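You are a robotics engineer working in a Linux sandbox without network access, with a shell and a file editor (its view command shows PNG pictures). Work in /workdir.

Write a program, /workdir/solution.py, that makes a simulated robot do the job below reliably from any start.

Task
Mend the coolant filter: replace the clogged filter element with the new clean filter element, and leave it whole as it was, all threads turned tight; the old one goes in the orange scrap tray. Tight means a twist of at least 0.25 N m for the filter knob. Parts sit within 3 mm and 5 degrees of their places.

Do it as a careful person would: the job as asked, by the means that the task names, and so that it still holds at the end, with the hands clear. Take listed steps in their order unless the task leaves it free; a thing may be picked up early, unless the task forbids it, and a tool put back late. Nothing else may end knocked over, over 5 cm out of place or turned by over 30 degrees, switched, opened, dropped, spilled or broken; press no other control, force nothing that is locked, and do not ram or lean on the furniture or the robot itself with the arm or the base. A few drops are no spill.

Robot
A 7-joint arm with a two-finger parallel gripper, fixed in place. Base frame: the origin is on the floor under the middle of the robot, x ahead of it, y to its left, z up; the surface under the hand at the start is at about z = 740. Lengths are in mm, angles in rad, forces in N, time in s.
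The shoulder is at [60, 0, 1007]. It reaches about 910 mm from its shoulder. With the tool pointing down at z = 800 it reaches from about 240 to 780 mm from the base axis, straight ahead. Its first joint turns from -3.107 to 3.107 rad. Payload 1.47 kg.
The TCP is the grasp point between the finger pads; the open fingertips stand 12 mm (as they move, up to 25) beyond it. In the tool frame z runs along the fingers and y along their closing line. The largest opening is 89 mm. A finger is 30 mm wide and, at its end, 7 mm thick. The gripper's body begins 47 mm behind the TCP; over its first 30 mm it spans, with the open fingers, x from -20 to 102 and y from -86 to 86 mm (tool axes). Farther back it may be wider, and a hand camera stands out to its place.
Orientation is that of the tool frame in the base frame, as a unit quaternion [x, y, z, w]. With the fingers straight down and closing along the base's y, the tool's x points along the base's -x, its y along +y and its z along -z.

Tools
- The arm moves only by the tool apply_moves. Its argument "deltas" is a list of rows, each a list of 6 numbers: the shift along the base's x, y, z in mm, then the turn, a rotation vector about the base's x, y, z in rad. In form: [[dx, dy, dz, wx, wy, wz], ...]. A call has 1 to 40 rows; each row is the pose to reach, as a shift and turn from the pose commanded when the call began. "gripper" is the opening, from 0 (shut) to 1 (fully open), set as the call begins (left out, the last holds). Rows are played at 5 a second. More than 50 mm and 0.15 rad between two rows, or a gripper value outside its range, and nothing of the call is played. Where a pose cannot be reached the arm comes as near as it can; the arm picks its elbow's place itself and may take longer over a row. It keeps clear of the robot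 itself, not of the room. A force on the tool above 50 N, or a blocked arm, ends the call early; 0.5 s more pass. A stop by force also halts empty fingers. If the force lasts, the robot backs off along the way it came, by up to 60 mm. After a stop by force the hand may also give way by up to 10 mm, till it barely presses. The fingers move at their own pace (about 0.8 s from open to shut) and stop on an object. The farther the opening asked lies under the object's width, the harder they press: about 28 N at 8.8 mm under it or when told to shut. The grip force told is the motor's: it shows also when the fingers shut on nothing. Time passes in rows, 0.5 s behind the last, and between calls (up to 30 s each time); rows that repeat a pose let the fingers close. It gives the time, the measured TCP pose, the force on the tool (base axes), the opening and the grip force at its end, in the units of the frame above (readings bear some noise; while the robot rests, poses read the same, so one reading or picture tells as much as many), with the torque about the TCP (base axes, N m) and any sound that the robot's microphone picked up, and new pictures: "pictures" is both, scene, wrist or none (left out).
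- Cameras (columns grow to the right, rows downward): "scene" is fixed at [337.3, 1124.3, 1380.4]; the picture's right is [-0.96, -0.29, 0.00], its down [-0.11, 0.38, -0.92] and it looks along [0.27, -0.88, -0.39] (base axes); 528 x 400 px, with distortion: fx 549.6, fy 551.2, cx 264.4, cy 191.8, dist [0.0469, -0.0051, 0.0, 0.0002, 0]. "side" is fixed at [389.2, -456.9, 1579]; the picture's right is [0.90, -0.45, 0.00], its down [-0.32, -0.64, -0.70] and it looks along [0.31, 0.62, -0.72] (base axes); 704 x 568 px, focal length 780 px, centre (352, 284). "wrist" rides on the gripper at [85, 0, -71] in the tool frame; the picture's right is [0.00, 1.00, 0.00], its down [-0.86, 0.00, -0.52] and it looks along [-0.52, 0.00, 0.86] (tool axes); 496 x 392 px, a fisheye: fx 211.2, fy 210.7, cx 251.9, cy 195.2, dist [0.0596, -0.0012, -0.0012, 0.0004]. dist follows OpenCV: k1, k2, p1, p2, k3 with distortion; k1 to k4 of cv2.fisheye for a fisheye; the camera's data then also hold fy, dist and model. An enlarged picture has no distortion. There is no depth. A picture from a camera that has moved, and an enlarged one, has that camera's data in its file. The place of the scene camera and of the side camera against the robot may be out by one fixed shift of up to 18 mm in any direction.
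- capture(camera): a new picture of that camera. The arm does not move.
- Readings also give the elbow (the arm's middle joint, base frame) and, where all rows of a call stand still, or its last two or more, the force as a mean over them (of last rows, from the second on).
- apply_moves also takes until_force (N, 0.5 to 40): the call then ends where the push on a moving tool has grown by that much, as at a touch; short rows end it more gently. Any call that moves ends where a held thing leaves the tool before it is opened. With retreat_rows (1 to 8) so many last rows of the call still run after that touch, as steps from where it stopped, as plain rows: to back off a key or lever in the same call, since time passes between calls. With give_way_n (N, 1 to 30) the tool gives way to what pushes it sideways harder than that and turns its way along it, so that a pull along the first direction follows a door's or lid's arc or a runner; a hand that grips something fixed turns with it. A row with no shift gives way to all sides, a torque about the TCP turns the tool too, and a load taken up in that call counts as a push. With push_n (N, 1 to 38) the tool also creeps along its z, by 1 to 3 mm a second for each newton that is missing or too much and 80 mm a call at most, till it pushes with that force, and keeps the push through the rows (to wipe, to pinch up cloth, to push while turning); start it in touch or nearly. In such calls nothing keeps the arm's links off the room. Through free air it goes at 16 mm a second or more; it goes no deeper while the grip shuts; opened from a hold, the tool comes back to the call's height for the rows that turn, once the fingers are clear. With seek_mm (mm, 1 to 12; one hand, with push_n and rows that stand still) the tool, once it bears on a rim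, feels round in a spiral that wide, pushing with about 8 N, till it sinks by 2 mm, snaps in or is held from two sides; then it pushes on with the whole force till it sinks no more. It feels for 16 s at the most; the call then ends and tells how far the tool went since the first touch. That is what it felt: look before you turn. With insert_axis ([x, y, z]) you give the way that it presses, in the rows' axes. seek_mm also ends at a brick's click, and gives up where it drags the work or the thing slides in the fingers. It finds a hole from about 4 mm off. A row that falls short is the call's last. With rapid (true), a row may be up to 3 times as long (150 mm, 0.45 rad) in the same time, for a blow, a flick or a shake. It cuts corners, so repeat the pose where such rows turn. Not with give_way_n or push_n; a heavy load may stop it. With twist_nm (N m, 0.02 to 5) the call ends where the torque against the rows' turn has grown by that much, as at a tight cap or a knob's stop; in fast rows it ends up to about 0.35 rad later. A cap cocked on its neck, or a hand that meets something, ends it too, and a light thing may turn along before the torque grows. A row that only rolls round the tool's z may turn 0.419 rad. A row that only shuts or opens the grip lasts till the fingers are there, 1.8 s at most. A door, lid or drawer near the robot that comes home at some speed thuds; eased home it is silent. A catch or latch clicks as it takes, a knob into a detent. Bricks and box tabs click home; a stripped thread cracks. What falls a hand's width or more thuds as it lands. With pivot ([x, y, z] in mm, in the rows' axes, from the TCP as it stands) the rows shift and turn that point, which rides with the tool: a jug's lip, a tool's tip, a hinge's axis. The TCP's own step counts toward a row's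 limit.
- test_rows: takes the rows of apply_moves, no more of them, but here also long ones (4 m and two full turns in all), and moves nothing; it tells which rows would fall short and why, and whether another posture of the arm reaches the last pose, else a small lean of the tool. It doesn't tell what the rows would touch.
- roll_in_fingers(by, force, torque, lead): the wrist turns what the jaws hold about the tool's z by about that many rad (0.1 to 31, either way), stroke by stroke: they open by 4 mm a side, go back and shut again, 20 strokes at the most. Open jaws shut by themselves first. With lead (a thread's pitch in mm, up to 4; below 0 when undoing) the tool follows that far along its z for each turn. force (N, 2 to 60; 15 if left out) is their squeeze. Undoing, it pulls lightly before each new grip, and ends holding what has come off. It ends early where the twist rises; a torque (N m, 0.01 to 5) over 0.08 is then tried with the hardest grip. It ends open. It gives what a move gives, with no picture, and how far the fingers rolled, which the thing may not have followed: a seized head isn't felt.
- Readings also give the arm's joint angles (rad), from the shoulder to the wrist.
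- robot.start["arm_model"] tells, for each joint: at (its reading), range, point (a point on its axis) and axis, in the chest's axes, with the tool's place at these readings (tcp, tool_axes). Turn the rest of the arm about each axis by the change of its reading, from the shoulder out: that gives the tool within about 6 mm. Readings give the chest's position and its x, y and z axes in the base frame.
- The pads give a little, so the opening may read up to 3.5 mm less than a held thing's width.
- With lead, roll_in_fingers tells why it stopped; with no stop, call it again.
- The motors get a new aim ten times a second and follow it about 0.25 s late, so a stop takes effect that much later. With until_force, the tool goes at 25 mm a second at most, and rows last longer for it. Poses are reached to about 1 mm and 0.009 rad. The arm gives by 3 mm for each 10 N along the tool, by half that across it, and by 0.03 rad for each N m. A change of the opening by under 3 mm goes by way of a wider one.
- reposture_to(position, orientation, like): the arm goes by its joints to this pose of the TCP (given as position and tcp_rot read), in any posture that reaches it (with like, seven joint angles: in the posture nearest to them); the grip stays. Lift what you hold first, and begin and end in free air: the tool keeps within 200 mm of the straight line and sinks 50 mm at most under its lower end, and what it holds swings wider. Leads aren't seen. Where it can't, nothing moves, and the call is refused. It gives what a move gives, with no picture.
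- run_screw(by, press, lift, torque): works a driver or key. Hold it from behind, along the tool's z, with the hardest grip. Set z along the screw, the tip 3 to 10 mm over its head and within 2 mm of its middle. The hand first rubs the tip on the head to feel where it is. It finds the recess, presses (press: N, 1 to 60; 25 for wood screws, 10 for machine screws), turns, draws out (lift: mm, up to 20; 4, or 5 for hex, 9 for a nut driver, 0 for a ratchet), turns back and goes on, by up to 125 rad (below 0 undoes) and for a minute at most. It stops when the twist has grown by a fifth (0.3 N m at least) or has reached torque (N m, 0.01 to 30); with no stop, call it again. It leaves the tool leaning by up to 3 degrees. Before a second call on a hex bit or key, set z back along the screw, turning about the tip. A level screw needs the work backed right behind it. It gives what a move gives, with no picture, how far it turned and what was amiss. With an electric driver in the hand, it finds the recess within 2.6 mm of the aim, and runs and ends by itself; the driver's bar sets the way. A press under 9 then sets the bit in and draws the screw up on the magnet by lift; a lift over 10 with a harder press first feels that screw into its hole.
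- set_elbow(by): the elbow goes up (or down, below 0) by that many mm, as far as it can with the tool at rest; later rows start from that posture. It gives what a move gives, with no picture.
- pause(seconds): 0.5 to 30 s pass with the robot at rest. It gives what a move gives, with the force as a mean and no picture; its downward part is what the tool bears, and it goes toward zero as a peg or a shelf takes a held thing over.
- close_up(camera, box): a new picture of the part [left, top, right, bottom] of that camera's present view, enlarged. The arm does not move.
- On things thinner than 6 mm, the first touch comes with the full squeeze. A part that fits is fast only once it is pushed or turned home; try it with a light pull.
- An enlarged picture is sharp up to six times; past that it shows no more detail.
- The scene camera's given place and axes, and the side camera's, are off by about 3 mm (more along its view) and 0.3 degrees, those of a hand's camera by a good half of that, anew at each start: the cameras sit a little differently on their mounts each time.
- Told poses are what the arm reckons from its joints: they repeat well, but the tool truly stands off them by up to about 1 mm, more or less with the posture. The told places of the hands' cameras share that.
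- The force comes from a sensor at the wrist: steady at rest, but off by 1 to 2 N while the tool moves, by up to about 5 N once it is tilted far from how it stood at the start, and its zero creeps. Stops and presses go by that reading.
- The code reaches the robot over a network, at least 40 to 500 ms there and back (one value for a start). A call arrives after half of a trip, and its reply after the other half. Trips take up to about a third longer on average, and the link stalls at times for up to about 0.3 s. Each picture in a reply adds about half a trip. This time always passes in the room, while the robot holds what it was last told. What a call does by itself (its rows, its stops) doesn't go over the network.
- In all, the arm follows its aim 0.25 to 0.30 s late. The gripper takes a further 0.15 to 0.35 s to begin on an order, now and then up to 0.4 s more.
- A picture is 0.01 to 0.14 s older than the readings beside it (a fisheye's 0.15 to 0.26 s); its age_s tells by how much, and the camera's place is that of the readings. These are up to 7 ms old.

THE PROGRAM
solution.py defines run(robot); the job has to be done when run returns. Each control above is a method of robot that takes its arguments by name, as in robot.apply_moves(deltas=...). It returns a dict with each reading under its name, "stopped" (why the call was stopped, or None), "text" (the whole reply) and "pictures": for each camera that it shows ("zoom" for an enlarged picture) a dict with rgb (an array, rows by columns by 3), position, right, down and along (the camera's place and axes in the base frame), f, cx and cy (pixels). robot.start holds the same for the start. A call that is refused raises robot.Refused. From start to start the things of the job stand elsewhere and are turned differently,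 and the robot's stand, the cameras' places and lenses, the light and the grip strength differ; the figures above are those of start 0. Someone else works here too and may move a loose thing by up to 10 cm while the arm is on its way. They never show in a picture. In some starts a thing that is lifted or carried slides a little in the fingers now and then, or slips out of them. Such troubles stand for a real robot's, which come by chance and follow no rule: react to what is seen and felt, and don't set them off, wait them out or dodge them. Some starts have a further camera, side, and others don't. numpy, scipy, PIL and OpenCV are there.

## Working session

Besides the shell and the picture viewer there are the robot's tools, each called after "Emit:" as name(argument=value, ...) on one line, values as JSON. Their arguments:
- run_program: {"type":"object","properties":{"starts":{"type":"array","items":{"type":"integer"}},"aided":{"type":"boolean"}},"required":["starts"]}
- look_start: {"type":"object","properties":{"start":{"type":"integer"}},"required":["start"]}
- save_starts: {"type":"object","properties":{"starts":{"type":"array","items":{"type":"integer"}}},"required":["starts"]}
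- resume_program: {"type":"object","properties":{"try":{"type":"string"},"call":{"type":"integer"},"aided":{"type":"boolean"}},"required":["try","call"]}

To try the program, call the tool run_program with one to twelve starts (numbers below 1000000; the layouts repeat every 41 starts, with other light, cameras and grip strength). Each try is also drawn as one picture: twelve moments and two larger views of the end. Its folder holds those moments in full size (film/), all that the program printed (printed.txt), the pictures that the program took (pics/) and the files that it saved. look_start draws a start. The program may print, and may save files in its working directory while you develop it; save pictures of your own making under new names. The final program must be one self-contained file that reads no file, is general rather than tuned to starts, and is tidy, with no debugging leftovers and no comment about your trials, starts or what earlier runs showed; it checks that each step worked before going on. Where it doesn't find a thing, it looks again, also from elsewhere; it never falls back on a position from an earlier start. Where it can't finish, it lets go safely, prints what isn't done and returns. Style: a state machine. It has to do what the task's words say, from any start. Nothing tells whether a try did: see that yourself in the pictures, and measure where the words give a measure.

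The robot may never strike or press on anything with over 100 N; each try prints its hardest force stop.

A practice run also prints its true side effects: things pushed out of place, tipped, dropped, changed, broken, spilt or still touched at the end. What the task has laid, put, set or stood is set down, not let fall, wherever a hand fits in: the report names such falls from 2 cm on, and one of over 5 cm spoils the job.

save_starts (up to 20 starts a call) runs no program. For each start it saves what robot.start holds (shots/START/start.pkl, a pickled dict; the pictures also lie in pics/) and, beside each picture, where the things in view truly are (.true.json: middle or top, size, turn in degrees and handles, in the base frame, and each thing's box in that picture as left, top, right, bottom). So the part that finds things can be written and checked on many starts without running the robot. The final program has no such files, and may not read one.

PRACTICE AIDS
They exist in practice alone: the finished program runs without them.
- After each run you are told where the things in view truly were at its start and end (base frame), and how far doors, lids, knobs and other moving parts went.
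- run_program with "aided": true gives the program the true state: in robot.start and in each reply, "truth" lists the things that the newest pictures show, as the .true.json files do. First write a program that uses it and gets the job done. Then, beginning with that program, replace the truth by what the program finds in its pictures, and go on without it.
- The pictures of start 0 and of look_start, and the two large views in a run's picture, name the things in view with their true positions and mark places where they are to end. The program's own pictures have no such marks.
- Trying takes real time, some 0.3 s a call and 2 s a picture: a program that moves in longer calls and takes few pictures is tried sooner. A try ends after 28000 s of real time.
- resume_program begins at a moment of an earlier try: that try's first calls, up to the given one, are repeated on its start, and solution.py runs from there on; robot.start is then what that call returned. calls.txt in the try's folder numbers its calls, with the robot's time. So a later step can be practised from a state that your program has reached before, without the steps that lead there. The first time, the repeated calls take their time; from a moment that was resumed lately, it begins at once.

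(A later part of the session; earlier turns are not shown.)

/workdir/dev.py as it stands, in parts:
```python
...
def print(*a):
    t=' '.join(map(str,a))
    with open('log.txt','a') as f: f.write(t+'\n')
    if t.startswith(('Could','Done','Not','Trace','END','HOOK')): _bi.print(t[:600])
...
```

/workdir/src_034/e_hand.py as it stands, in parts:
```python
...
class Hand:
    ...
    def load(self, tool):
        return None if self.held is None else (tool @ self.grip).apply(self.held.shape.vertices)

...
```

```bash
cd /workdir && sed -n 1,280p src/e_hand.py
```

```text
# ------------------------------------------------------------------ handling

LOOKOUTS = np.array([(490, 40, 1250), (620, -170, 1160), (620, 260, 1160), (380, -200, 1200), (380, 300, 1200)], float)
STAND_OFF = 60.0                    # the tool looks at a part from this far behind its grasp
HOVER = 42.0                        # a part is set down from this height, which clears the tray's rim
USUAL_ROLL = -np.pi / 2             # of the last joint, wherever there is room for it
TILT_RANGE = np.radians([-46, 61])  # of the tool, low over the bench
GRASP_TILTS = np.radians([0, 10, 20, 30, 40, 47, 54, -10, -20, -30, -40])
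BANKS = np.radians([0, 8, -8, 16, -16, 24, -24])


def lean_of(grip):
    """The tilt of the tool at which a part that is held like this stands upright."""
    return np.arctan2(grip.axis[0], -grip.axis[2])


def can_tilt(tilt):
    return TILT_RANGE[0] < tilt < TILT_RANGE[1]


def cheapest(choices, cost):
    """The choice of the lowest cost, or None if all costs are endless."""
    costs = [cost(choice) for choice in choices]
    return choices[np.argmin(costs)] if np.isfinite(min(costs)) else None


class Hand:
    """Finds, takes, carries and sets down parts."""

    def __init__(self, arm, camera, bench):
        self.arm, self.camera, self.bench = arm, camera, bench
        self.held = None
        self.grip = None        # pose of the held part in the tool frame
        self.grip_seen = False  # whether the last picture bore that out

    # ---- moving

    def load(self, tool):
        return None if self.held is None else (tool @ self.grip).apply(self.held.shape.vertices)

    def notice_slip(self):
        """The part that has left the fingers, if one has."""
        if self.held is None or self.arm.width > 2 * self.held.shape.radius - 8:
            return None
        part, self.held = self.held, None
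        return part

    def check_load(self):
        part = self.notice_slip()
        if part is not None:
            raise Setback(f"the {part.name} slipped out of the fingers")

    def overhead(self, tool):
        """The pose above tool at which the hand and its load pass over everything."""
        balls = hand_balls(FULL_OPENING / 2)
        rise = STUD_TIP_Z + 30 - (tool.apply(balls[:, :3])[:, 2] - balls[:, 3]).min()
        if self.held is not None:
            rise = max(rise, STUD_TIP_Z + 13 - self.load(tool)[:, 2].min())
        return self.arm.within_reach(tool.shifted(Z * max(rise, 0.0)))

    def move(self, target, width=None):
        self.arm.move(target, 200.0 if self.held is None else 130.0, width)
        self.check_load()

    def feel(self, target, speed, force):
        """Move until something is met twice at the same place; True if so."""
        last = None
        for _ in range(8):
            met = self.arm.feel(target, speed, force)
            self.check_load()
            if not met:
                return False
            if last is not None and np.linalg.norm(self.arm.pose.p - last) < 1.0:
                break
            last = self.arm.pose.p
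        return True

    def travel(self, target, width=None):
        """Go to target, over the top of things unless it is close by."""
        arm, here = self.arm, self.arm.pose
        if level_distance(here.p, target.p) > 12 or np.linalg.norm(turn_vector(here.R @ target.R.T)) > 0.35:
            if self.overhead(here).p[2] > here.p[2] + 2:
                self.move(self.overhead(here))
            far_out = level_distance(arm.wrist(target), arm.shoulder) > 380
            if not (far_out and arm.wound_up()):
                self.move(self.overhead(target), width)
            if far_out and arm.wound_up():
                self.unwind(target)
                self.move(self.overhead(target), width)
        self.move(target, width)

    def unwind(self, near):
        """Bring the arm into its plain posture, high over the middle of the bench."""
        place = at_height(560 * unit(at_height(near.p, 0)), STUD_TIP_Z + 190)
        roll = np.clip(self.arm.lean_and_roll(near)[1], -2.4, 2.4)
        self.arm.unwind(Pose(place, tool_axes(self.arm.azimuth(place) - roll)))
        self.check_load()

    def withdraw(self):
        """Open the empty fingers, and raise the hand gently above everything."""
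        if self.arm.width < 60:
            self.arm.grip(self.arm.width + 30)
        self.feel(self.overhead(self.arm.pose), 25, 15)

    def over_stud(self, z, roll=USUAL_ROLL):
        stud = self.bench.head.p
        return Pose(at_height(stud, z), tool_axes(self.arm.azimuth(stud) - roll))

    # ---- planning

    def awkwardness(self, tool, part, width, least_room=-1.5):
        """The cost of working at a pose: high with little room or a folded arm, endless where it can't be done."""
        behind = tool.shifted(-STAND_OFF * tool.axis)
        roll = self.arm.lean_and_roll(tool)[1]
        extensions = [self.arm.extension(pose) for pose in (tool, behind, self.overhead(behind).shifted(20 * Z))]
        if abs(roll) > 2.6 or min(extensions) < FOLDED or max(extensions) > STRETCHED:
            return np.inf
        balls = hand_balls(width)
        centres, radii = np.vstack([tool.apply(balls[:, :3]), self.arm.wrist(tool)]), np.r_[balls[:, 3], 60]
        back = behind.p - tool.p
        way = np.array([0 * Z, 30 * Z, 0.4 * back, 0.75 * back, back, back + 30 * Z, back + 60 * Z])
        room = self.bench.clearance(centres + way[:, None], part) - radii
        body = radii > 10
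        over_bench = (centres[:, 2] - radii)[body].min() - BENCH_Z
        if room.min() < least_room or room[3:].min() < 3 or room[:, body].min() < 3 or over_bench < 5:
            return np.inf
        return (0.02 * max(15 - room.min(), 0) + 0.3 * max(4 - room.min(), 0) + 0.03 * abs(roll - USUAL_ROLL)
                + max(0.55 - min(extensions), 0))

    def grasp(self, part, R, pose=None):
        """The tool pose with axes R that takes the part between the pads."""
        pose, shape = pose or part.pose, part.shape
        along = shape.height / 2 - part.grip_depth - 10
        if not shape.lobed:
            along *= -R[:, 2] @ pose.axis
        tool = Pose(pose.p + along * pose.axis - 10 * R[:, 2], R)
        corners = [(x, side * (width / 2 + 7), finger_reach(width))
                   for x, side, width in product((-15, 15), (-1, 1), (2 * shape.radius - 4, part.opening()))]
        too_low = max(part.lowest(pose), BENCH_Z) + 2.5 - tool.apply(np.array(corners))[:, 2].min()
        upward = Z - R[2, 1] * R[:, 1]
        return tool.shifted(upward * max(too_low, 0) / upward[2])

    def grasp_cost(self, part, pose, R, any_way_up=False):
        """Low for a grasp that is easy and leaves the part near to upright in the hand."""
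        tool = self.grasp(part, R, pose)
        lean, slant = lean_of(tool.inverse() @ pose), angle_between(tool.axis, -Z)
        failures = sum(np.linalg.norm(failed.p - tool.p) < 20 and np.linalg.norm(failed.R - tool.R) < 0.3
                       for failed in part.failed_grasps)
        cost = 0.7 * slant ** 2 + 0.2 * (slant > 0.01) + abs(R[2, 1]) + 0.5 * failures ** 2
        if not any_way_up:
            cost += lean ** 2 + 0.3 * (not can_tilt(lean))
        return cost + max(self.awkwardness(tool, part, width, least_room=4 if part.failed_grasps else -1.5)
                          for width in (part.opening(), part.shape.girth))

    def plan_grasp(self, part, any_way_up=False):
        """The tool axes for taking a part, or None if the hand has no room for it."""
        pose = part.pose
        if self.bench.on_stud(part):
            return self.over_stud(0).R
        if part.fallen():
            yaws, banks = heading_of(pose.axis) + np.array([0, np.pi]), BANKS
        else:
            yaws, banks = heading_of(pose.R[:, 0]) + np.radians(range(0, 360, 36 if part.shape.lobed else 15)), [0]
        choices = [turn(bank * pose.axis) @ tool_axes(yaw, tilt)
                   for yaw, tilt, bank in product(yaws, GRASP_TILTS, banks)]
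        return cheapest(choices, lambda R: self.grasp_cost(part, pose, R, any_way_up))

    def stroke(self, part, R, way):
        """The first and the last tool pose of a stroke of the shut fingertips over the top of a part."""
        top = part.pose.p + unit(Z - R[2, 0] * R[:, 0]) * part.shape.depth(-part.pose.R)
        return [Pose(top - finger_reach(0) * R[:, 2] + distance * way, R) for distance in (-4, 30)]

    def plan_stroke(self, part):
        """The tool axes and the way for rolling a part toward where it has more room, or None."""
        def cost(choice):
            room = self.bench.clearance(part.pose.apply(part.shape.vertices) + 17 * choice[1], part)
            first, last = self.stroke(part, *choice)
            repeats = sum(level_distance(end, last.p) < 12 for end in part.stroke_ends)
            return (self.awkwardness(first, part, 0) + self.awkwardness(last, part, 0) + 5 * repeats
                    + angle_between(choice[0][:, 2], -Z) - min(room.min(), 15) - np.minimum(room, 30).mean())

        headings = heading_of(part.pose.axis) + np.radians((90, 270) if part.fallen() else range(0, 360, 45))
        return cheapest([(tool_axes(heading + about, tilt) @ turn(bank * X), turn(heading * Z) @ X)
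                         for heading, about, tilt, bank in product(headings, (0, np.pi), BANKS, BANKS)], cost)

    def placing(self, R, place, floor):
        """The tool pose near axes R that rests the held part on floor, squarely on an end or on its side."""
        axis = R @ self.grip.axis
        square = Z * np.sign(axis[2]) if abs(axis[2]) > 0.7 else unit(at_height(axis, 0))
        return self.held.resting(place, floor, turn(swing(axis, square)) @ R @ self.grip.R) @ self.grip.inverse()

    def plan_placing(self, places, floor, any_way_up=False):
        """The tool axes and the place for setting the held part down.

        It is stood upright if this grip allows; else it is laid so that the next grip can stand it up.
        """
        part = self.held

        def cost(choice):
            R, rank = choice
            tool = self.placing(R, places[rank], floor)
            laid = tool @ self.grip
            total = 0.005 * rank + self.awkwardness(tool, part, part.opening())
            if any_way_up:
                return total + angle_between(tool.axis, -Z) ** 2
            if laid.axis[2] < -0.5:
                return total + 8
            if laid.axis[2] < 0.5:
                next_grasp = tool_axes(heading_of(-laid.axis), max(GRASP_TILTS))
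                return total + 2 + min(self.grasp_cost(part, laid, next_grasp), 5)
            return total

        tilts = filter(can_tilt, wrap(lean_of(self.grip) + np.arange(4) * np.pi / 2))
        best = cheapest([(tool_axes(yaw, tilt), rank) for tilt, yaw, rank
                         in product(tilts, np.radians(range(0, 360, 20)), range(len(places)))], cost)
        if best is None:
            raise Setback(f"no way to set the {part.name} down")
        return best[0], places[best[1]]

    def plan_entry(self, R):
        """The nearest place beside the tray with a clear, low way into it for the held part, or None."""
        middle = self.bench.tray.p

        def cost(entry):
            way = [self.placing(R, place, TRAY_FLOOR_Z + HOVER) for place in np.linspace(entry, middle, 6)]
            if self.bench.clearance(np.array([self.load(tool)[::4] for tool in way])).min() < 9:
                return np.inf
            return (0.01 * level_distance(entry, self.arm.pose.p)
                    + max(self.awkwardness(tool, self.held, self.arm.width) for tool in way))

        distance = np.hypot(*TRAY_SIZE) / 2 + self.held.shape.radius + 5
        return cheapest(middle + distance * circle(24, np.eye(3)), cost)

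    # ---- looking

    def look_out(self, eye):
        """A wide picture from high above the bench."""
        self.travel(self.camera.looking_down_from(eye), None if self.held else FULL_OPENING)
        view = self.camera.wide()
        self.bench.tray = fit_tray(view, self.load(view.tool)) or self.bench.tray
        return view

    def sightings(self, part):
        """Go from lookout to lookout, and look closely at every blob that may be the part."""
        for eye in LOOKOUTS:
            for spot in likely_spots(self.look_out(eye), part, self.bench):
                view = self.camera.close_up(spot, 85)
                fit = recognise(view, part, spot, self.bench.head)
                possible = self.bench.can_bear(part, fit.pose)
                if convincing(fit) and fit.colour > 0.12 and possible and not other_element(view, part, fit.pose):
                    yield view, fit

    def find(self, part):
        """Search the bench for a part; a doubtful sighting counts only if there is no better one."""
        part.pose, part.foot_belief = None, 0.0
        twins = [other.pose.p for other in self.bench.parts if other.shape is part.shape and other.pose is not None]
        best, sighting = 0.75, None
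        for view, fit in self.sightings(part):
            doubts = sum(level_distance(place, fit.pose.p) < 30 for place in part.false_leads + twins)
            if certain(fit) and not doubts:
                sighting = view, fit.pose
                break
            if merit(fit) - 0.2 * doubts > best:
                best, sighting = merit(fit) - 0.2 * doubts, (view, fit.pose)
        if sighting is None:
            raise Lost(f"the {part.name} is nowhere to be seen")
        part.pose = self.right_way_round(part, *sighting)
        if part.mouth:
            self.tell_ends_apart(part)

    def tell_ends_apart(self, part):
        """Look from the lookouts that best face an end of the part, until it is clear which end is its foot."""
        facing = np.abs(unit(LOOKOUTS - part.pose.p) @ part.pose.axis)
        for index in np.argsort(-facing):
            if part.foot_belief < 0.15 and facing[index] > 0.35:
                self.look_out(LOOKOUTS[index])
                self.look_at(part)

    def find_tray(self):
        for eye in LOOKOUTS:
```

```bash
cd /workdir && sed -n 281,540p src/e_hand.py
```

```text
            self.look_out(eye)
            if self.bench.tray is not None:
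                return
        raise Lost("the scrap tray is nowhere to be seen")

    @staticmethod
    def right_way_round(part, view, pose):
        """The pose, turned end for end if the pictures since the part was found speak for that."""
        part.foot_belief = min(part.foot_belief + foot_evidence(view, part, pose), 0.7)
        if part.foot_belief < -0.08:
            part.foot_belief *= -1
            return pose.upended()
        return pose

    def look_at(self, part):
        """Measure a part near its last known pose; False if it doesn't show there."""
        view = self.camera.close_up(part.pose.p, part.shape.height / 2 + 35)
        fit = fit_near(view, part, part.pose)
        if not convincing(fit) or other_element(view, part, fit.pose, margin=0.25):
            return False
        part.pose = self.right_way_round(part, view, fit.pose)
        return True

    def approach(self, part, aim):
        """Bring the open hand behind aim and measure the part; True if it is about where it was thought to be."""
        expected = part.pose
        try:
            self.travel(aim.shifted(-STAND_OFF * aim.axis), part.opening())
        except Setback:
            part.give_up_on(aim)
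            raise
        if not self.look_at(part):
            part.not_there()
            return False
        return np.linalg.norm(part.pose.p - expected.p) < 12 and angle_between(part.pose.axis, expected.axis) < 0.12

    def locate(self, part, any_way_up=False):
        """Find a part, make room for the fingers if need be, and approach it; gives the tool axes for taking it."""
        for _ in range(6):
            if part.pose is None:
                self.find(part)
            R = self.plan_grasp(part, any_way_up)
            if R is None:
                self.roll_clear(part)
            elif self.approach(part, self.grasp(part, R)):
                return R
        raise Setback(f"the hand does not get to the {part.name}")

    def look_in_hand(self):
        """Measure how the held part sits between the pads, where it may have slid and tipped."""
        part, grip = self.held, self.grip
        view = self.camera.close_up((self.arm.pose @ grip).p, part.shape.height / 2 + 28)
        tool = view.tool
        fits = []
        for span, tips, spins in ((6, [0, -0.05, 0.05], 8), (20, np.arange(-0.9, 0.91, 0.06), 4)):
            guesses = [tool @ Pose(grip.p * [1, 0, 1], turn(tip * Y) @ grip.R @ spin)
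                       for tip in tips for spin in part.shape.spins(spins)]
            offsets = grid([span, 1.5 * part.shape.lobed, span], 1.5) @ tool.R.T
            fits.append(search(view, part, guesses, offsets, 1.5, [5, 2, 5, 0.03, 0.1, 0.2], tool.R))
            if certain(fits[-1]):
                break
        best = max(fits, key=merit)
        self.grip_seen = convincing(best)
        if self.grip_seen:
            self.grip = tool.inverse() @ self.right_way_round(part, view, best.pose)

    # ---- taking and setting down

    def close_on(self, part):
        self.arm.grip(2 * part.shape.radius - 14)
        if not -5.5 < self.arm.width - part.shape.girth < 0.7:
            part.give_up_on(self.arm.pose)
            self.arm.grip(part.shape.girth + 25)
            raise Setback(f"the fingers have not closed on the {part.name}, or on more than it")
        self.held, self.grip = part, self.arm.pose.inverse() @ part.pose
        part.pose, part.failed_grasps, part.false_leads, part.stroke_ends = None, [], [], []

    def roll_clear(self, part):
        """Roll a part away from what it lies against, under a light push of the shut fingertips."""
        plan = self.plan_stroke(part)
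        if plan is None:
            neighbours = self.bench.neighbours(part)
            part.not_there()
            part.failed_grasps = []
            for other in neighbours:    # they may no longer be in the way
                self.find(other)
            raise Setback(f"the {part.name} is out of reach")
        if not self.approach(part, self.stroke(part, *plan)[0]):
            return
        first, last = self.stroke(part, *plan)
        part.stroke_ends.append(last.p)
        self.arm.grip(0)
        self.move(first.shifted(20 * Z))
        if self.feel(first.shifted(-6 * Z), 10, 3):
            self.arm.play(self.arm.path(last.at_height(self.arm.pose.p[2]), 15), push_n=4)
        self.move(self.arm.pose.shifted(STAND_OFF * Z))
        part.pose = None

    def take(self, part, any_way_up=False):
        """Locate a part, grip it, and lift it clear."""
        R = self.locate(part, any_way_up)
        aim = self.grasp(part, R)
        self.move(aim.shifted((15 - STAND_OFF) * aim.axis))
        blocked = self.feel(aim, 25, 6)
        if blocked:
            self.move(self.arm.pose.shifted(-5 * aim.axis))
        seen = self.look_at(part)
        miss = np.linalg.norm(self.grasp(part, R).p - self.arm.pose.p)
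        if miss > (0.6 * part.shape.radius * seen if blocked else 6):
            part.give_up_on(aim)
            self.move(aim.shifted(-STAND_OFF * aim.axis))
            raise Setback(f"the {part.name} is not between the fingers")
        if miss > 1 and not blocked:
            self.move(self.grasp(part, R))
        self.close_on(part)
        self.lift()

    def lift(self):
        """Raise the held part, gently for as long as it may catch on something."""
        here, top = self.arm.pose, self.overhead(self.arm.pose)
        at_filter = level_distance((here @ self.grip).p, self.bench.head.p) < 50
        if self.feel(here.at_height(top.p[2]) if at_filter else here.shifted(10 * Z), 25, 18):
            name = self.held.name
            self.let_go()
            raise Setback(f"the {name} is caught")
        if not at_filter:
            self.move(top)
        self.look_in_hand()

    def release(self):
        """Open the fingers, draw back, and see how the part stands."""
        part, self.held = self.held, None
        part.pose = self.arm.pose @ self.grip
        self.arm.grip(part.opening())
        self.arm.move(self.arm.pose.shifted(-STAND_OFF * self.arm.pose.axis), 80.0)
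        if not self.look_at(part):
            part.pose = None

    def let_go(self):
        """Rest the held part on whatever is under it, and release it."""
        self.feel(self.arm.pose.at_height(BENCH_Z), 20, 6)
        self.release()

    def lower(self, R, place, floor):
        """Lower the held part from above place until it bears on floor, and let go."""
        self.move(self.placing(R, place, floor + HOVER))
        self.look_in_hand()
        down = self.placing(R, place, floor)
        met = self.feel(down.shifted(5 * Z), 25, 5) or self.feel(down.shifted(-12 * Z), 8, 3)
        if not met or self.arm.pose.p[2] > down.p[2] + 3:
            self.look_in_hand()
            if not met or self.grip_seen and self.held.lowest(self.arm.pose @ self.grip) > floor + 4.5:
                raise Setback(f"the {self.held.name} did not come to rest where it should")
        self.release()

    def clear_under_load(self, R, place):
        """Carry the held part over place; True if nothing unexpected shows on the bench there."""
        self.travel(self.overhead(self.placing(R, place, BENCH_Z)))
        view = self.camera.wide()
        colours, shown = from_above(view, BENCH_Z, self.load(view.tool))
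        points = map_points(BENCH_Z)
        patch = shown & (level_distance(points, place) < self.held.shape.radius + 20)
        bare = (np.abs(colours[0]) < 0.3) & (colours[1] > -1.1)
        unexpected = ~bare[patch] & ~self.bench.accounts_for(points[patch], view.camera.p)
        return unexpected.sum() * CELL ** 2 < 400

    def set_aside(self):
        """Set the held part down on a free place of the bench."""
        near = 600 * unit(at_height(self.arm.pose.p, 0))
        for _ in range(4):
            R, place = self.plan_placing(self.bench.free_places(self.held, near), BENCH_Z)
            self.bench.taken.append(place)
            if self.clear_under_load(R, place):
                self.lower(R, place, BENCH_Z)
                self.bench.taken.pop()
                return
            self.look_in_hand()
        raise Setback("no free place on the bench")

    def set_in_tray(self):
        """Bring the held part down beside the tray, carry it in just over the rim, and set it down."""
        for _ in range(5):
            if self.bench.tray is None:
                self.find_tray()
            R, place = self.plan_placing([self.bench.tray.p], TRAY_FLOOR_Z, any_way_up=True)
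            entry = self.plan_entry(R)
            if entry is not None and self.clear_under_load(R, entry):
                self.look_in_hand()
                for stop in (entry, place):
                    self.move(self.placing(R, stop, TRAY_FLOOR_Z + HOVER))
            else:
                self.travel(self.placing(R, place, TRAY_FLOOR_Z + HOVER))
            view = self.camera.wide()
            glimpse = fit_tray(view, self.load(view.tool), least=0.12)
            if glimpse is not None and level_distance(glimpse.p, place) < 14:
                return self.lower(R, place, TRAY_FLOOR_Z)
            self.bench.tray = None
        raise Setback("the scrap tray is not where it seemed to be")

    def holds_squarely(self):
        """Whether the held part sits well enough in the fingers to go on the stud."""
        top = self.grip.p + self.grip.axis * self.held.shape.height / 2
        sunk = top[2] + self.held.grip_depth
        return self.grip_seen and angle_between(self.grip.axis, -Z) < 0.21 and abs(top[0]) < 8 and -6 < sunk < 12

    def on_axis(self, foot_z, roll=USUAL_ROLL):
        """The tool pose that holds the part upright on the stud's axis."""
        return self.placing(self.over_stud(0, roll).R, self.bench.head.p, foot_z)

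    def thread_on(self, narrows, roll=USUAL_ROLL):
        """Lower the held part over the stud, slowly at the heights of its foot where the way narrows.

        The last of these is where it has to come to bear.
        """
        self.travel(self.overhead(self.on_axis(STUD_TIP_Z + 13, roll)))
        self.look_in_hand()
        if not self.holds_squarely():
            raise Setback(f"the {self.held.name} has shifted in the fingers")
        self.move(self.on_axis(STUD_TIP_Z + 7, roll))
        nudges = [0 * Z, 0 * Z] + [1.2 * turn(k * np.pi / 3 * Z) @ X for k in (0, 3, 1, 4, 2, 5)]
        for attempt, nudge in enumerate(nudges):
            if attempt:
                self.feel(self.arm.pose.shifted(4 * Z), 15, 18)
                self.feel(self.on_axis(self.foot_height(), roll).shifted(nudge), 10, 12)
            stages = [(z + above, speed) for z in narrows for above, speed in ((4, 25), (-4, 8))]
            stages[-1] = (narrows[-1] - 8, 6)
            met = any(self.feel(self.on_axis(z, roll).shifted(nudge), speed, 5)
                      for z, speed in stages if z < self.foot_height() - 1)
            self.look_in_hand()
            if met and self.foot_height() < narrows[-1] + 1.3 + 0.3 * attempt:
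                return
        name = self.held.name
        self.lift()
        self.set_aside()
        raise Setback(f"the {name} does not go down over the stud")

    def foot_height(self):
        return self.held.foot(self.arm.pose @ self.grip)[2]

    # ---- turning

    def turned(self, angle, rows):
        """Poses that turn the held part clockwise about the upright through its foot."""
        foot = self.held.foot(self.arm.pose @ self.grip)
        return [Pose(foot, turn(-Z * angle * (k + 1) / rows)) @ self.arm.pose.shifted(-foot) for k in range(rows)]

    def tug(self):
        """Pull lightly at the held part; True if it stays where it is."""
        height = self.arm.measured.p[2]
        resisted = self.arm.feel(self.arm.pose.shifted(16 * Z), 6, 12)
        self.check_load()
        return resisted and self.arm.measured.p[2] < height + 3
```

```bash
cd /workdir && cat src/f_job.py; cat build.sh; cat dev.py; cat ed.py; cat dv.py; cat t27.py
```

```text
# ------------------------------------------------------------- state machine

class State(Enum):
    SURVEY = "find the filter, the clean element and the tray"
    MEASURE = "measure where the stud is"
    REMOVE_KNOB = "unscrew the knob and set it aside"
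    REMOVE_BOWL = "lift off the bowl"
    SCRAP_ELEMENT = "put the clogged element in the scrap tray"
    FIT_ELEMENT = "fit the clean element"
    FIT_BOWL = "put the bowl back"
    START_KNOB = "start the knob on its thread"
    SCREW_KNOB = "screw the knob down"
    TRY_KNOB = "make sure that the knob is tight"
    INSPECT = "look the work over"
    RECOVER = "get clear after a setback"
    GIVE_UP = "set down what is held"
    LET_GO = "let go and draw the hand back"
    DONE = "done"


STEPS = list(State)[:list(State).index(State.RECOVER)]
TRIES_PER_STEP = 12
SEARCHES_IN_VAIN = 3


class Job:
    """Each state is a method that checks its own result and returns the next state."""

    def __init__(self, robot):
        self.whole = Part("filter", BOWL_UNDER_KNOB, looks_blue)
        self.knob = Part("knob", KNOB, looks_black, SEAT_Z + BOWL.height, grip_depth=-3.0)
        self.bowl = Part("bowl", BOWL, looks_blue, mouth=(21.0, 26.2))
        self.clogged = Part("clogged element", ELEMENT, looks_brown)
        self.clean = Part("clean element", ELEMENT, looks_white, mouth=(8.7, 11.0))
        self.bench = Bench([self.knob, self.bowl, self.clogged, self.clean])
        self.arm = Arm(robot)
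        self.camera = HandCamera(robot, self.arm)
        self.hand = Hand(self.arm, self.camera, self.bench)
        self.step = State.SURVEY    # where the job goes on after a setback
        self.setbacks = Counter()
        self.vain_searches = 0
        self.knob_twist = None      # as measured on the finished filter

    def run(self):
        state = State.SURVEY
        while state is not State.DONE:
            if state in STEPS:
                self.step = state
            try:
                state = getattr(self, state.name.lower())()
            except Exception as trouble:
                print(f"Could not {state.value}: {trouble}")
                state = self.after_trouble(state, trouble)

    def after_trouble(self, state, trouble):
        if state is State.LET_GO:
            return State.DONE
        if state is State.GIVE_UP:
            return State.LET_GO
        self.setbacks[self.step] += 1
        self.vain_searches += isinstance(trouble, Lost)
        if self.vain_searches >= SEARCHES_IN_VAIN or self.setbacks[self.step] >= TRIES_PER_STEP:
            return State.GIVE_UP
        return State.RECOVER

    def go_back(self, step, reason):
        self.step = step
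        raise Setback(reason)

    # ---- taking the filter apart

    def survey(self):
        view = self.hand.look_out(LOOKOUTS[0])
        self.bench.outline(view)
        self.hand.find(self.whole)
        stud = at_height(self.whole.pose.p, BENCH_Z)
        self.bench.head = Pose(stud, turn(port_heading(view, stud) * Z))
        self.hand.find(self.clean)
        if self.bench.tray is None:
            self.hand.find_tray()
        return State.MEASURE

    def measure(self):
        """Look at the bowl from all round: that tells both its axis and how the camera sits on the hand."""
        top = self.knob.seat
        equations, sightings = [], []
        for roll in (2.4, 0.8, -0.8, -2.4, USUAL_ROLL):
            self.hand.travel(self.hand.over_stud(top + 70, roll), FULL_OPENING)
            if not self.hand.look_at(self.whole):
                self.go_back(State.SURVEY, "the filter is not where it seemed to be")
            equations.append(np.c_[X, Y, -self.arm.pose.R])
            sightings.append(self.whole.pose.apply(Z * BOWL.height / 2) - top * Z)
        solution = np.linalg.lstsq(np.vstack(equations), np.concatenate(sightings), rcond=None)[0]
        self.bench.head = Pose(at_height(solution, BENCH_Z), self.bench.head.R)
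        self.camera.mount_error += solution[2:]
        for part in (self.knob, self.bowl, self.clogged):
            part.pose = part.resting(self.bench.head.p, part.seat)
        return State.REMOVE_KNOB

    def remove_knob(self):
        self.unscrew_knob()
        self.clear_away(self.knob)
        return State.REMOVE_BOWL

    def remove_bowl(self):
        self.clear_away(self.bowl)
        return State.SCRAP_ELEMENT

    def scrap_element(self):
        hand, part = self.hand, self.clogged
        if hand.held is None:
            hand.take(part, any_way_up=True)
        hand.set_in_tray()
        if not self.bench.in_tray(part):
            raise Setback("the clogged element is not in the tray")
        return State.FIT_ELEMENT if self.knob_twist is None else State.INSPECT

    # ---- putting it together

    def fit_element(self):
        self.fit(self.clean, [STUD_TIP_Z, STUD_TIP_Z - 30, SEAT_Z])
        return State.FIT_BOWL

    def fit_bowl(self):
        self.fit(self.bowl, [SEAT_Z + ELEMENT.height, SEAT_Z + 13, SEAT_Z + 6, SEAT_Z])
        return State.START_KNOB

    def start_knob(self):
        """Set the knob on the stud, give it most of a turn under a light push, and try it with a pull."""
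        hand = self.hand
        self.unscrew_knob()
        self.hold_squarely(self.knob)
        hand.thread_on([STUD_TIP_Z - 2], roll=-2.5)
        self.arm.play([self.arm.pose] * 3, push_n=5)
        for _ in range(2):
            if not self.arm.play(hand.turned(2.5, 20), push_n=5, twist_nm=0.2):
                raise Setback("the knob binds on the stud")
        if not hand.tug():
            raise Setback("the knob's thread has not caught")
        hand.release()
        return State.SCREW_KNOB

    def screw_knob(self):
        stopped = False
        for _ in range(8):
            self.hand.locate(self.knob)
            if stopped and self.bench.seated(self.knob):
                return State.TRY_KNOB
            if stopped or not self.bench.on_stud(self.knob):
                break
            nearly_down = self.bench.seated(self.knob)
            stopped = bool(self.spin_knob(31, TIGHTENING_TORQUE)) or nearly_down
        self.go_back(State.START_KNOB, "the knob does not run down to the bowl")

    def try_knob(self):
        """Turn on in small steps, and read the twist that the knob bears at rest."""
        hand, arm = self.hand, self.arm
        hand.locate(self.knob)
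        self.straddle_knob()
        unloaded = arm.reading["moment"][2]
        hand.close_on(self.knob)
        arm.play([arm.measured] * 2)
        hand.look_in_hand()
        twists = [0.0]
        while len(twists) < 32 and twists[-1] < TIGHTENING_TORQUE:
            arm.play(hand.turned(0.025, 1) * 3)
            twists.append(arm.reading["moment"][2] - unloaded)
        hand.release()
        if max(twists) < TIGHT_TORQUE or not self.bench.seated(self.knob):
            self.go_back(State.SCREW_KNOB, "the knob still turns")
        self.knob_twist = max(twists)
        return State.INSPECT

    def inspect(self):
        self.hand.find(self.clogged)
        if not self.bench.in_tray(self.clogged):
            self.go_back(State.SCRAP_ELEMENT, "the clogged element is no longer in the tray")
        print(f"Done: the element is changed, the old one is in the tray, the knob bears {self.knob_twist:.2f} N m.")
        return State.DONE

    # ---- when a step fails

    def recover(self):
        self.arm.play([self.arm.pose] * 3)
        self.hand.notice_slip()
        if self.hand.held is None:
            self.hand.withdraw()
        else:
            self.hand.lift()
        if self.arm.at_joint_limit():
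            self.hand.unwind(self.arm.pose)
        return self.step

    def give_up(self):
        print("Not done: " + "; ".join(step.value for step in STEPS[STEPS.index(self.step):]))
        if self.hand.held is not None:
            self.hand.set_aside()
        return State.LET_GO

    def let_go(self):
        if self.hand.held is not None:
            self.hand.let_go()
        self.hand.withdraw()
        return State.DONE

    # ---- shared by several states

    def straddle_knob(self):
        """Bring the open fingers round the knob, with the tool on the stud's axis."""
        z = self.knob.pose.p[2] + KNOB.height / 2 - self.knob.grip_depth
        self.hand.move(self.hand.over_stud(z + 30))
        if self.hand.feel(self.hand.over_stud(z), 25, 6):
            raise Setback("the fingers do not get round the knob")

    def spin_knob(self, by, torque):
        """Run the knob along its thread for a while; gives the reason if it stopped early."""
        self.straddle_knob()
        grip = self.arm.pose.inverse() @ self.knob.pose
        reason = self.arm.roll(by, torque)
        self.knob.pose = self.arm.pose @ grip
        return reason

    def unscrew_knob(self):
        """If the knob is on the stud, turn it off and lift it."""
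        hand, knob = self.hand, self.knob
        for _ in range(8):
            if hand.held is None and (knob.pose is None or self.bench.on_stud(knob)):
                hand.locate(knob)
            if not self.bench.on_stud(knob):
                return
            if "come off" in self.spin_knob(-31, LOOSENING_TORQUE):
                hand.close_on(knob)
                hand.lift()
        raise Setback("the knob does not come off")

    def clear_away(self, part):
        """See to it that a part is on the bench, well away from the filter."""
        hand = self.hand
        for _ in range(3):
            if hand.held is None:
                if part.pose is None:
                    hand.locate(part)
                if level_distance(part.pose.p, self.bench.head.p) > 75:
                    return
                hand.take(part)
            hand.set_aside()
        raise Setback(f"the {part.name} is still at the filter")

    def hold_squarely(self, part):
        """Take a part, and set it down for a new grip until it hangs straight in the fingers."""
        hand = self.hand
        for _ in range(6):
            if hand.held is None:
                hand.take(part)
            if hand.holds_squarely():
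                return
            hand.set_aside()
        raise Setback(f"cannot get a straight grip on the {part.name}")

    def fit(self, part, narrows):
        hand = self.hand
        if hand.held is None and (part.pose is None or self.bench.on_stud(part)):
            hand.locate(part)
            if self.bench.seated(part):
                return
        self.hold_squarely(part)
        hand.thread_on(narrows)
        hand.release()
        if not self.bench.seated(part):
            raise Setback(f"the {part.name} is not on its seat")


def run(robot):
    Job(robot).run()
#!/bin/bash
# build.sh [extra files...]: no args = final program
cd /workdir; cat src/*.py "$@" > solution.py; python3 -c "import solution" && wc -l solution.py


# ===== development log (not part of the final program)
import pickle as _pk, time as _tm, traceback as _tb
np.set_printoptions(precision=2, suppress=True, linewidth=220)
_NAMES={'filter':'filter bowl','knob':'filter knob','bowl':'filter bowl','clogged element':'clogged filter element','clean element':'clean filter element'}
import builtins as _bi
def print(*a):
    t=' '.join(map(str,a))
    with open('log.txt','a') as f: f.write(t+'\n')
    if t.startswith(('Could','Done','Not','Trace','END','HOOK')): _bi.print(t[:600])
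class _Spy:
    def __init__(s,r): s.r=r; s.start=r.start; s.Refused=r.Refused; s.n=0; s.truth={}; s.t=0
    def __getattr__(s,name):
        def f(**k):
            r=getattr(s.r,name)(**k); s.n+=1
            for t in r.get('truth',[]): s.truth[t['name']]=t
            if 'position' in r:
                s.t=r['time']
                o={a:(round(b,2) if isinstance(b,float) else b) for a,b in k.items() if a!='deltas'}
                known=('time','position','tcp_rot','force','mean force','moment','width','grasp_force','joint angles','elbow','joints allow','chest')
                extra=[l for l in r['text'].split('\n') if not l.startswith(known)]
                extra=[e.replace("the force on the tool changed by as much as was asked; the commanded pose now lies on the row's line, as far along as the tool got",'TOUCH') for e in extra]
                print(f"   [{s.n}] t={r['time']} {name if name!='apply_moves' else len(k['deltas'])} {o or ''} p={r['position']} F={r['force']} M={r['moment']} w={r['width']} g={r['grasp_force']} q={np.round(r['joint angles'],1).tolist()} el={np.round(r['elbow']).tolist()} q7={r['joint angles'][6]}",*extra)
            return r
        return f
_LOG=[]
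def _install(spy):
    g=globals(); s0=search; t0=fit_tray
    def s1(view,part,guesses,offsets,*a,**k):
        c=_tm.process_time(); fit=s0(view,part,guesses,offsets,*a,**k); t=spy.truth.get(_NAMES[part.name])
        gp=view.tool.inverse()@fit.pose
        print(f"  FIT [{spy.n}] {part.name} n={len(guesses)} p={fit.pose.p} ax={fit.pose.axis} tilt={np.degrees(angle_between(fit.pose.axis,Z)):.1f} sup={fit.support:.2f} col={fit.colour:.2f} intool={gp.p} lean={np.degrees(lean_of(gp)):.1f}",
              f"err={fit.pose.p-t['centre']} ttilt={t['tilt']}" if t else '', f"{_tm.process_time()-c:.1f}s")
        _LOG.append(dict(call=spy.n,part=part.name,p=fit.pose.p,R=fit.pose.R,sup=fit.support,col=fit.colour,truth=t,view=view._id,guess=(guesses[0].p,guesses[0].R)))
        return fit
    def t1(view,load=None,**k):
        p=t0(view,load,**k); t=spy.truth.get('orange scrap tray')
        print('  TRAY',p and (p.p,round(np.degrees(heading_of(p.R[:,0])))),t and (t['top'],t['yaw'])); return p
    g['search']=s1; g['fit_tray']=t1
    v0=HandCamera.view
    def v1(self,picture,tool=None):
        v=v0(self,picture,tool)
        if tool is None:
            v._id=len(_VIEWS); P=lambda x:(x.p,x.R)
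            _VIEWS.append(dict(call=spy.n,pic={k:b for k,b in picture.items() if k!='rgb'},camera=P(v.camera),tool=P(v.tool),aim=P(self.arm.pose),measured=P(self.arm.measured),mount=P(self.mount),merr=self.mount_error.copy(),width=v.width,bench=self.bench_colour,truth=dict(spy.truth),sum=int(np.asarray(picture['rgb']).sum())))
        return v
    HandCamera.view=v1
    for st in State:
        if st is State.DONE: continue
        def mk(f,st):
            def w(self):
                print(f'== {st.name} t={spy.t} call={spy.n}')
                try: r=f(self)
                except Setback: raise
                except Exception: print(_tb.format_exc()); raise
                if st is State.MEASURE: print('  HEAD',self.bench.head.p,np.degrees(heading_of(self.bench.head.R[:,0])),'mount',self.camera.mount_error)
                return r
            return w
        setattr(Job,st.name.lower(),mk(getattr(Job,st.name.lower()),st))
_VIEWS=[]
def _hook(job,spy): pass
def run(robot):
    spy=_Spy(robot); _install(spy)
    try:
        job=Job(spy); _hook(job,spy); job.run()
    except Exception: print(_tb.format_exc())
    finally: _pk.dump((_VIEWS,_LOG),open('log.pkl','wb'))
    print('END',job.step.name,{k.name:v for k,v in job.setbacks.items()})
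import os; os.chdir('/workdir')
A,B,C,D,E,F=('src/'+n+'.py' for n in ('a_head','b_shape','c_vision','d_arm','e_hand','f_job'))
def sub(path, old, new):
    s=open(path).read()
    assert s.count(old)==1, (path, s.count(old), old)
    open(path,'w').write(s.replace(old,new))
def between(path, a, b, new):
    s=open(path).read(); assert s.count(a)==1,(a,s.count(a)); i=s.index(a); j=s.index(b,i+1) if b else len(s)
    open(path,'w').write(s[:i]+new+s[j:])
import json,glob,numpy as np,cv2
from PIL import Image
src=''.join(open(f).read() for f in sorted(glob.glob('/workdir/src/[a-c]_*.py')))
exec(src)
def campose(d): return Pose(d['position'],Rotation.from_matrix(np.array([d['right'],d['down'],d['along']]).T).as_matrix())
MOUNT=Pose([85.2,0.2,-70.1],Rotation.from_matrix(np.array([[0,1,0],[-0.8553,0,-0.5181],[-0.5181,0,0.8553]]).T).as_matrix())
def load(png,width=89,corr=None):
    d=json.load(open(png[:-4]+'.json')); d['rgb']=np.array(Image.open(png).convert('RGB'))
    c=campose(d); tool=c@MOUNT.inverse()
    return View(d,c if corr is None else c@corr,tool,width,np.array([165,135,100.]))
def draw(view,items,S=2):
    im=cv2.resize((255*(view.rgb/255)**0.7).astype(np.uint8),None,fx=S,fy=S,interpolation=cv2.INTER_CUBIC)
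    for shape,pose in items:
        _,px,_=view.lines(shape,pose)
        for u in px: cv2.circle(im,tuple(np.rint(((u+0.5)*S-0.5)*16).astype(int)),22,(0,255,0),-1,cv2.LINE_AA,4)
    return im
def sheet(ims,out,cols):
    h=max(i.shape[0] for i in ims);w=max(i.shape[1] for i in ims)
    M=np.zeros((h*((len(ims)+cols-1)//cols),w*cols,3),np.uint8)
    for k,i in enumerate(ims): M[k//cols*h:k//cols*h+i.shape[0],k%cols*w:k%cols*w+i.shape[1]]=i
    Image.fromarray(M).save(out)
knob=Part('knob',KNOB,looks_black,858,-3); bowl=Part('bowl',BOWL,looks_blue,mouth=(21,26.2)); whole=Part('filter',BOWL_UNDER_KNOB,looks_blue); new=Part('clean element',ELEMENT,looks_white,mouth=(8.7,11)); old=Part('clogged element',ELEMENT,looks_brown)
PARTS={p.name:p for p in (knob,bowl,whole,new,old)}
np.set_printoptions(precision=2,suppress=True,linewidth=200)
def crop(view,items,size=500):
    im=draw(view,items,3); px=np.concatenate([view.project(p.apply(s.vertices)) for s,p in items])*3
    c=(px.min(0)+px.max(0))/2; h=int((px.max(0)-px.min(0)).max()*1.15)
    return cv2.resize(cv2.getRectSubPix(im,(h,h),tuple(c)),(size,size),interpolation=cv2.INTER_AREA)


import pickle,os
class Run:
    def __init__(s,n):
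        s.dir=sorted(glob.glob('/workdir/runs/'+(n if isinstance(n,str) else '%03d_*'%n)))[0]; s.views,s.fits=pickle.load(open(s.dir+'/log.pkl','rb')); s._p=None
    def view(s,i):
        if s._p is None:
            s._p={int(np.array(Image.open(f).convert('RGB')).sum()):f for f in glob.glob(s.dir+'/pics/*.png')}
        d=s.views[i]; pic=dict(d['pic']); pic['rgb']=np.array(Image.open(s._p[d['sum']]).convert('RGB'))
        b=next(v['bench'] for v in s.views if v['bench'] is not None)
        v=View(pic,Pose(*d['camera']),Pose(*d['tool']),d['width'],b); v.d=d; v.file=s._p[d['sum']]; return v
    def at(s,call): return s.view(next(i for i,d in enumerate(s.views) if d['call']==call))
import glob,pickle,numpy as np
exec(''.join(open(f).read() for f in sorted(glob.glob('/workdir/src/*.py'))))
np.set_printoptions(precision=2,suppress=True)
import dv
class Rb: start=pickle.load(open(sorted(glob.glob('shots/*/start.pkl'))[0],'rb'))
def job(run,head):
    j=Job(Rb); r=dv.Run(run); j.bench.outline(r.view(0)); j.bench.head=Pose(head,turn(Z*np.pi/2)); return j
def show(j,p):
    R=j.hand.plan_grasp(p)
    if R is None: print('  none; stroke',j.hand.plan_stroke(p)); return
    g=j.hand.grasp(p,R); print('  grasp',g.p,g.axis,g.R[:,1],round(j.hand.grasp_cost(p,p.pose,R),2))
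j=job('027_start217',[730,30,740]); j.bowl.pose=j.bowl.resting(j.bench.head.p,776); j.clogged.pose=j.clogged.resting(j.bench.head.p,776)
for p,ax in (([731,10.3,875],[.85,-.5,.12]),([732,12,875],[.85,-.5,0]),([712,30,874],[0,1,0]),([712,30,874],[1,0,.3]),([710,30,874],[-1,0,.3]),([748,30,873],[0,0.01,1]),([708,30,873],[0,0.01,-1])):
    j.knob.pose=Pose(p,turn(swing(Z,unit(np.array(ax,float))))); print(p,ax); show(j,j.knob)
j=job('027_start224',[730,80,740]); j.clean.pose=j.clean.resting(j.bench.head.p,776)
for h in range(0,360,45):
    ax=turn(np.radians(h)*Z)@np.array([np.sin(.45),0,np.cos(.45)])
    j.bowl.pose=Pose(np.array([730,80,831])+41*ax,turn(swing(Z,ax))); print(h); show(j,j.bowl)
```

```bash
cd /workdir && python3 -c "
import pickle,glob,numpy as np
from scipy.spatial.transform import Rotation as R
for f in sorted(glob.glob('shots/*/start.pkl'),key=lambda f:int(f.split('/')[1])):
    s=pickle.load(open(f,'rb')); p=s['position']; m=s['arm_model']
    sh=np.array(m['point'][0])+s['chest position']
    print(f.split('/')[1],int(f.split('/')[1])%41,p,'az',round(np.degrees(np.arctan2(p[1],p[0]-60))),sh.round(),np.round(s['joint angles'],2),list(s['pictures']))
"; ls runs | tail -15; ls runs/034_start29 runs/034_start29/pics | head -40; cat show.py pics.py
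```

```text
0 0 [394.5, -242.1, 1087.4] az -36 [  60.    0. 1007.] [-0.7  -0.22  0.06  1.93  0.02  1.43  2.5 ] ['scene', 'wrist', 'side']
1 1 [447.6, -115.0, 1087.5] az -17 [  60.    0. 1007.] [-0.75 -0.27  0.39  1.96  0.1   1.44  2.76] ['scene', 'wrist', 'side']
2 2 [413.0, 292.2, 1078.4] az 40 [  60.    0. 1007.] [ 0.69 -0.07  0.    1.8   0.    1.41 -2.45] ['scene', 'wrist', 'side']
3 3 [428.5, -18.1, 1103.6] az -3 [  60.    0. 1007.] [-1.51 -0.85  0.89  1.96  0.64  1.76  2.46] ['scene', 'wrist', 'side']
4 4 [391.8, 9.4, 1083.6] az 2 [  60.    0. 1007.] [ 1.44 -0.98 -0.81  2.11 -0.66  1.78 -2.39] ['scene', 'wrist', 'side']
5 5 [385.1, 370.1, 1090.6] az 49 [  60.   -0. 1007.] [ 0.85  0.05  0.    1.63  0.    1.46 -2.29] ['scene', 'wrist', 'side']
6 6 [341.5, 312.6, 1130.0] az 48 [  60.    0. 1007.] [ 0.83 -0.18  0.    1.76  0.    1.55 -2.31] ['scene', 'wrist', 'side']
7 7 [475.6, 242.9, 1147.4] az 30 [  60.   -0. 1007.] [ 0.35  0.05  0.18  1.46 -0.01  1.63 -2.61] ['scene', 'wrist', 'side']
8 8 [456.4, -202.8, 1098.2] az -27 [  60.   -0. 1007.] [-0.57 -0.11  0.09  1.78  0.01  1.47  2.66] ['scene', 'wrist', 'side']
9 9 [349.1, 303.6, 1165.1] az 46 [  60.    0. 1007.] [ 0.79 -0.15  0.02  1.63  0.    1.66 -2.33] ['scene', 'wrist', 'side']
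10 10 [386.4, 67.8, 1161.5] az 12 [  60.    0. 1007.] [ 1.45 -0.72 -0.72  1.86 -0.47  1.83 -2.4 ] ['scene', 'wrist', 'side']
11 11 [325.3, 413.9, 1131.5] az 57 [  60.   -0. 1007.] [ 1.    0.08  0.    1.48  0.    1.59 -2.14] ['scene', 'wrist', 'side']
12 12 [382.0, 86.1, 1117.1] az 15 [  60.    0. 1007.] [ 1.4  -0.74 -0.71  2.03 -0.46  1.7  -2.37] ['scene', 'wrist', 'side']
13 13 [428.0, -176.0, 1082.7] az -26 [  60.    0. 1007.] [-0.77 -0.25  0.28  1.96  0.07  1.42  2.63] ['scene', 'wrist', 'side']
14 14 [426.0, -252.2, 1079.4] az -35 [  60.   -0. 1007.] [-0.64 -0.12  0.03  1.85  0.    1.41  2.54] ['scene', 'wrist', 'side']
15 15 [277.8, 422.5, 1129.8] az 63 [  60.    0. 1007.] [ 1.08  0.01  0.02  1.56  0.    1.57 -2.05] ['scene', 'wrist', 'side']
16 16 [365.2, 39.7, 1124.1] az 7 [  60.    0. 1007.] [ 1.32 -0.85 -0.67  2.06 -0.5   1.78 -2.42] ['scene', 'wrist', 'side']
17 17 [372.6, -53.3, 1094.0] az -10 [  60.    0. 1007.] [-1.85 -1.25  0.74  2.08  0.81  2.04  2.02] ['scene', 'wrist', 'side']
18 18 [422.3, -9.6, 1101.8] az -2 [  60.    0. 1007.] [-1.46 -0.85  0.87  1.98  0.63  1.75  2.48] ['scene', 'wrist', 'side']
19 19 [367.6, 247.8, 1084.3] az 39 [  60.    0. 1007.] [ 0.79 -0.28 -0.09  2.   -0.03  1.43 -2.44] ['scene', 'wrist', 'side']
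20 20 [374.7, 114.5, 1106.1] az 20 [  60.    0. 1007.] [ 1.2  -0.61 -0.59  2.08 -0.32  1.59 -2.44] ['scene', 'wrist', 'side']
21 21 [409.0, -20.9, 1097.8] az -3 [  60.    0. 1007.] [-1.52 -0.94  0.84  2.02  0.66  1.79  2.38] ['scene', 'wrist', 'side']
22 22 [359.2, -28.0, 1108.3] az -5 [  60.   -0. 1007.] [ 1.26 -1.   -0.7   2.11 -0.6   1.86 -2.5 ] ['scene', 'wrist', 'side']
23 23 [471.8, 250.1, 1080.2] az 31 [  60.    0. 1007.] [ 0.48  0.01  0.07  1.7  -0.    1.43 -2.6 ] ['scene', 'wrist', 'side']
24 24 [430.8, -161.5, 1166.6] az -24 [  60.    0. 1007.] [-0.8  -0.21  0.33  1.67  0.07  1.66  2.67] ['scene', 'wrist', 'side']
25 25 [452.5, -17.6, 1104.9] az -3 [  60.   -0. 1007.] [-1.53 -0.76  0.97  1.89  0.61  1.72  2.52] ['scene', 'wrist', 'side']
26 26 [389.5, 39.6, 1164.8] az 7 [  60.   -0. 1007.] [ 1.57 -0.85 -0.75  1.84 -0.58  1.93 -2.36] ['scene', 'wrist', 'side']
27 27 [339.7, 142.5, 1068.9] az 27 [  60.    0. 1007.] [ 1.09 -0.64 -0.44  2.25 -0.26  1.49 -2.39] ['scene', 'wrist', 'side']
28 28 [408.6, -217.4, 1110.9] az -32 [  60.    0. 1007.] [-0.76 -0.22  0.18  1.86  0.04  1.5   2.55] ['scene', 'wrist', 'side']
29 29 [-79.9, -472.2, 1149.8] az -107 [  60.   -0. 1007.] [-1.78  0.1  -0.08  1.4   0.01  1.65  1.28] ['scene', 'wrist', 'side']
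30 30 [438.5, 15.7, 1157.8] az 2 [  60.    0. 1007.] [-1.51 -0.77  0.9   1.74  0.61  1.88  2.58] ['scene', 'wrist', 'side']
31 31 [448.8, 218.5, 1101.4] az 29 [  60.    0. 1007.] [ 0.53 -0.1  -0.02  1.77 -0.    1.48 -2.63] ['scene', 'wrist', 'side']
70 29 [331.2, -243.6, 1164.6] az -42 [  60.    0. 1007.] [-0.54 -0.33 -0.15  1.8  -0.05  1.67  2.46] ['scene', 'wrist', 'side']
111 29 [2.1, -486.0, 1116.9] az -97 [  60.    0. 1007.] [-1.67  0.06 -0.02  1.55  0.    1.54  1.45] ['scene', 'wrist', 'side']
152 29 [293.1, -436.1, 1139.8] az -62 [  60.    0. 1007.] [-1.03  0.1  -0.05  1.43  0.    1.62  2.06] ['scene', 'wrist', 'side']
193 29 [-117.2, -373.9, 1170.9] az -115 [  60.    0. 1007.] [-2.01 -0.16 -0.    1.62  0.    1.68  1.13] ['scene', 'wrist', 'side']
234 29 [353.1, -298.8, 1167.2] az -46 [  60.    0. 1007.] [-0.39 -0.16 -0.35  1.62 -0.05  1.67  2.4 ] ['scene', 'wrist', 'side']
275 29 [418.0, -256.4, 1091.2] az -36 [  60.    0. 1007.] [-0.63 -0.13  0.01  1.83  0.    1.44  2.52] ['scene', 'wrist', 'side']
316 29 [-37.5, -401.0, 1096.8] az -104 [  60.    0. 1007.] [-1.81 -0.22  0.    1.9   0.    1.46  1.33] ['scene', 'wrist', 'side']
357 29 [335.9, -318.8, 1124.3] az -49 [  60.   -0. 1007.] [-0.38 -0.19 -0.42  1.78 -0.08  1.54  2.35] ['scene', 'wrist', 'side']
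398 29 [121.6, -377.2, 1126.9] az -81 [  60.   -0. 1007.] [-1.41 -0.31  0.    1.9   0.    1.55  1.73] ['scene', 'wrist', 'side']
439 29 [159.3, -374.9, 1118.6] az -75 [  60.    0. 1007.] [-1.31 -0.29 -0.    1.9  -0.    1.53  1.83] ['scene', 'wrist', 'side']
480 29 [411.0, -340.8, 1066.6] az -44 [  60.    0. 1007.] [-1.23  0.04  0.47  1.72 -0.02  1.39  2.39] ['scene', 'wrist', 'side']
1029 4 [470.2, 253.2, 1149.6] az 32 [  60.    0. 1007.] [ 0.31  0.06  0.25  1.45 -0.01  1.64 -2.58] ['scene', 'wrist', 'side']
100029 30 [378.8, 63.3, 1130.1] az 11 [  60.   -0. 1007.] [ 1.41 -0.79 -0.71  2.   -0.49  1.78 -2.38] ['scene', 'wrist', 'side']
033_start466
033_start468
033_start470
034_start20
034_start21
034_start22
034_start23
034_start24
034_start25
034_start26
034_start27
034_start28
034_start29
034_start30
034_start31
runs/034_start29:
calls.txt
film
film.png
pics
printed.txt
solution.py

runs/034_start29/pics:
000_scene.json
000_scene.png
000_side.json
000_side.png
000_wrist.json
000_wrist.png
005_wrist.json
005_wrist.png
007_wrist.json
007_wrist.png
008_zoom.json
008_zoom.png
010_zoom.json
010_zoom.png
011_zoom.json
011_zoom.png
012_zoom.json
012_zoom.png
014_zoom.json
014_zoom.png
015_zoom.json
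015_zoom.png
017_zoom.json
017_zoom.png
021_wrist.json
021_wrist.png
022_zoom.json
022_zoom.png
023_zoom.json
023_zoom.png
024_zoom.json
# show.py run out call call ... : the fits drawn on the pictures of these calls
import sys; from dv import *
r=Run(sys.argv[1]); ims=[]
for c in map(int,sys.argv[3:]):
    c=min((d["call"] for d in r.views),key=lambda k:abs(k-c)); v=r.at(c); fs=[f for f in r.fits if f['call']==c]
    fs=sorted(fs,key=lambda f:-f['sup']-.4*f['col'])[:1]
    im=draw(v,[(PARTS[f['part']].shape,Pose(f['p'],f['R'])) for f in fs],2)
    k=560/im.shape[1]; im=cv2.resize(im,None,fx=k,fy=k,interpolation=cv2.INTER_AREA)
    cv2.putText(im,f"{c} "+' '.join(f"{f['part']} {f['sup']:.2f} {f['col']:.2f}" for f in fs),(4,16),0,0.55,(255,255,0),1); ims.append(im)
sheet(ims,sys.argv[2],min(3,len(ims)))
import sys,glob,cv2,numpy as np
from PIL import Image
from dv import sheet
d='runs/'+sys.argv[1]; calls=[int(l.split()[0]) for l in open(d+'/calls.txt') if l.split()[-1] in('capture','close_up')]
fs=sorted(f for f in glob.glob(d+'/pics/*.png') if '/000_' not in f); print(len(calls),len(fs))
ims=[]
for c in map(int,sys.argv[3:]):
    k=int(np.argmin([abs(c-x) for x in calls])); im=np.array(Image.open(fs[k]).convert('RGB')); s=400/im.shape[1]
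    im=cv2.resize(im,None,fx=s,fy=s,interpolation=cv2.INTER_AREA); cv2.putText(im,str(calls[k]),(4,16),0,0.6,(255,255,0),2); ims.append(im)
sheet(ims,sys.argv[2],min(4,len(ims)))
```

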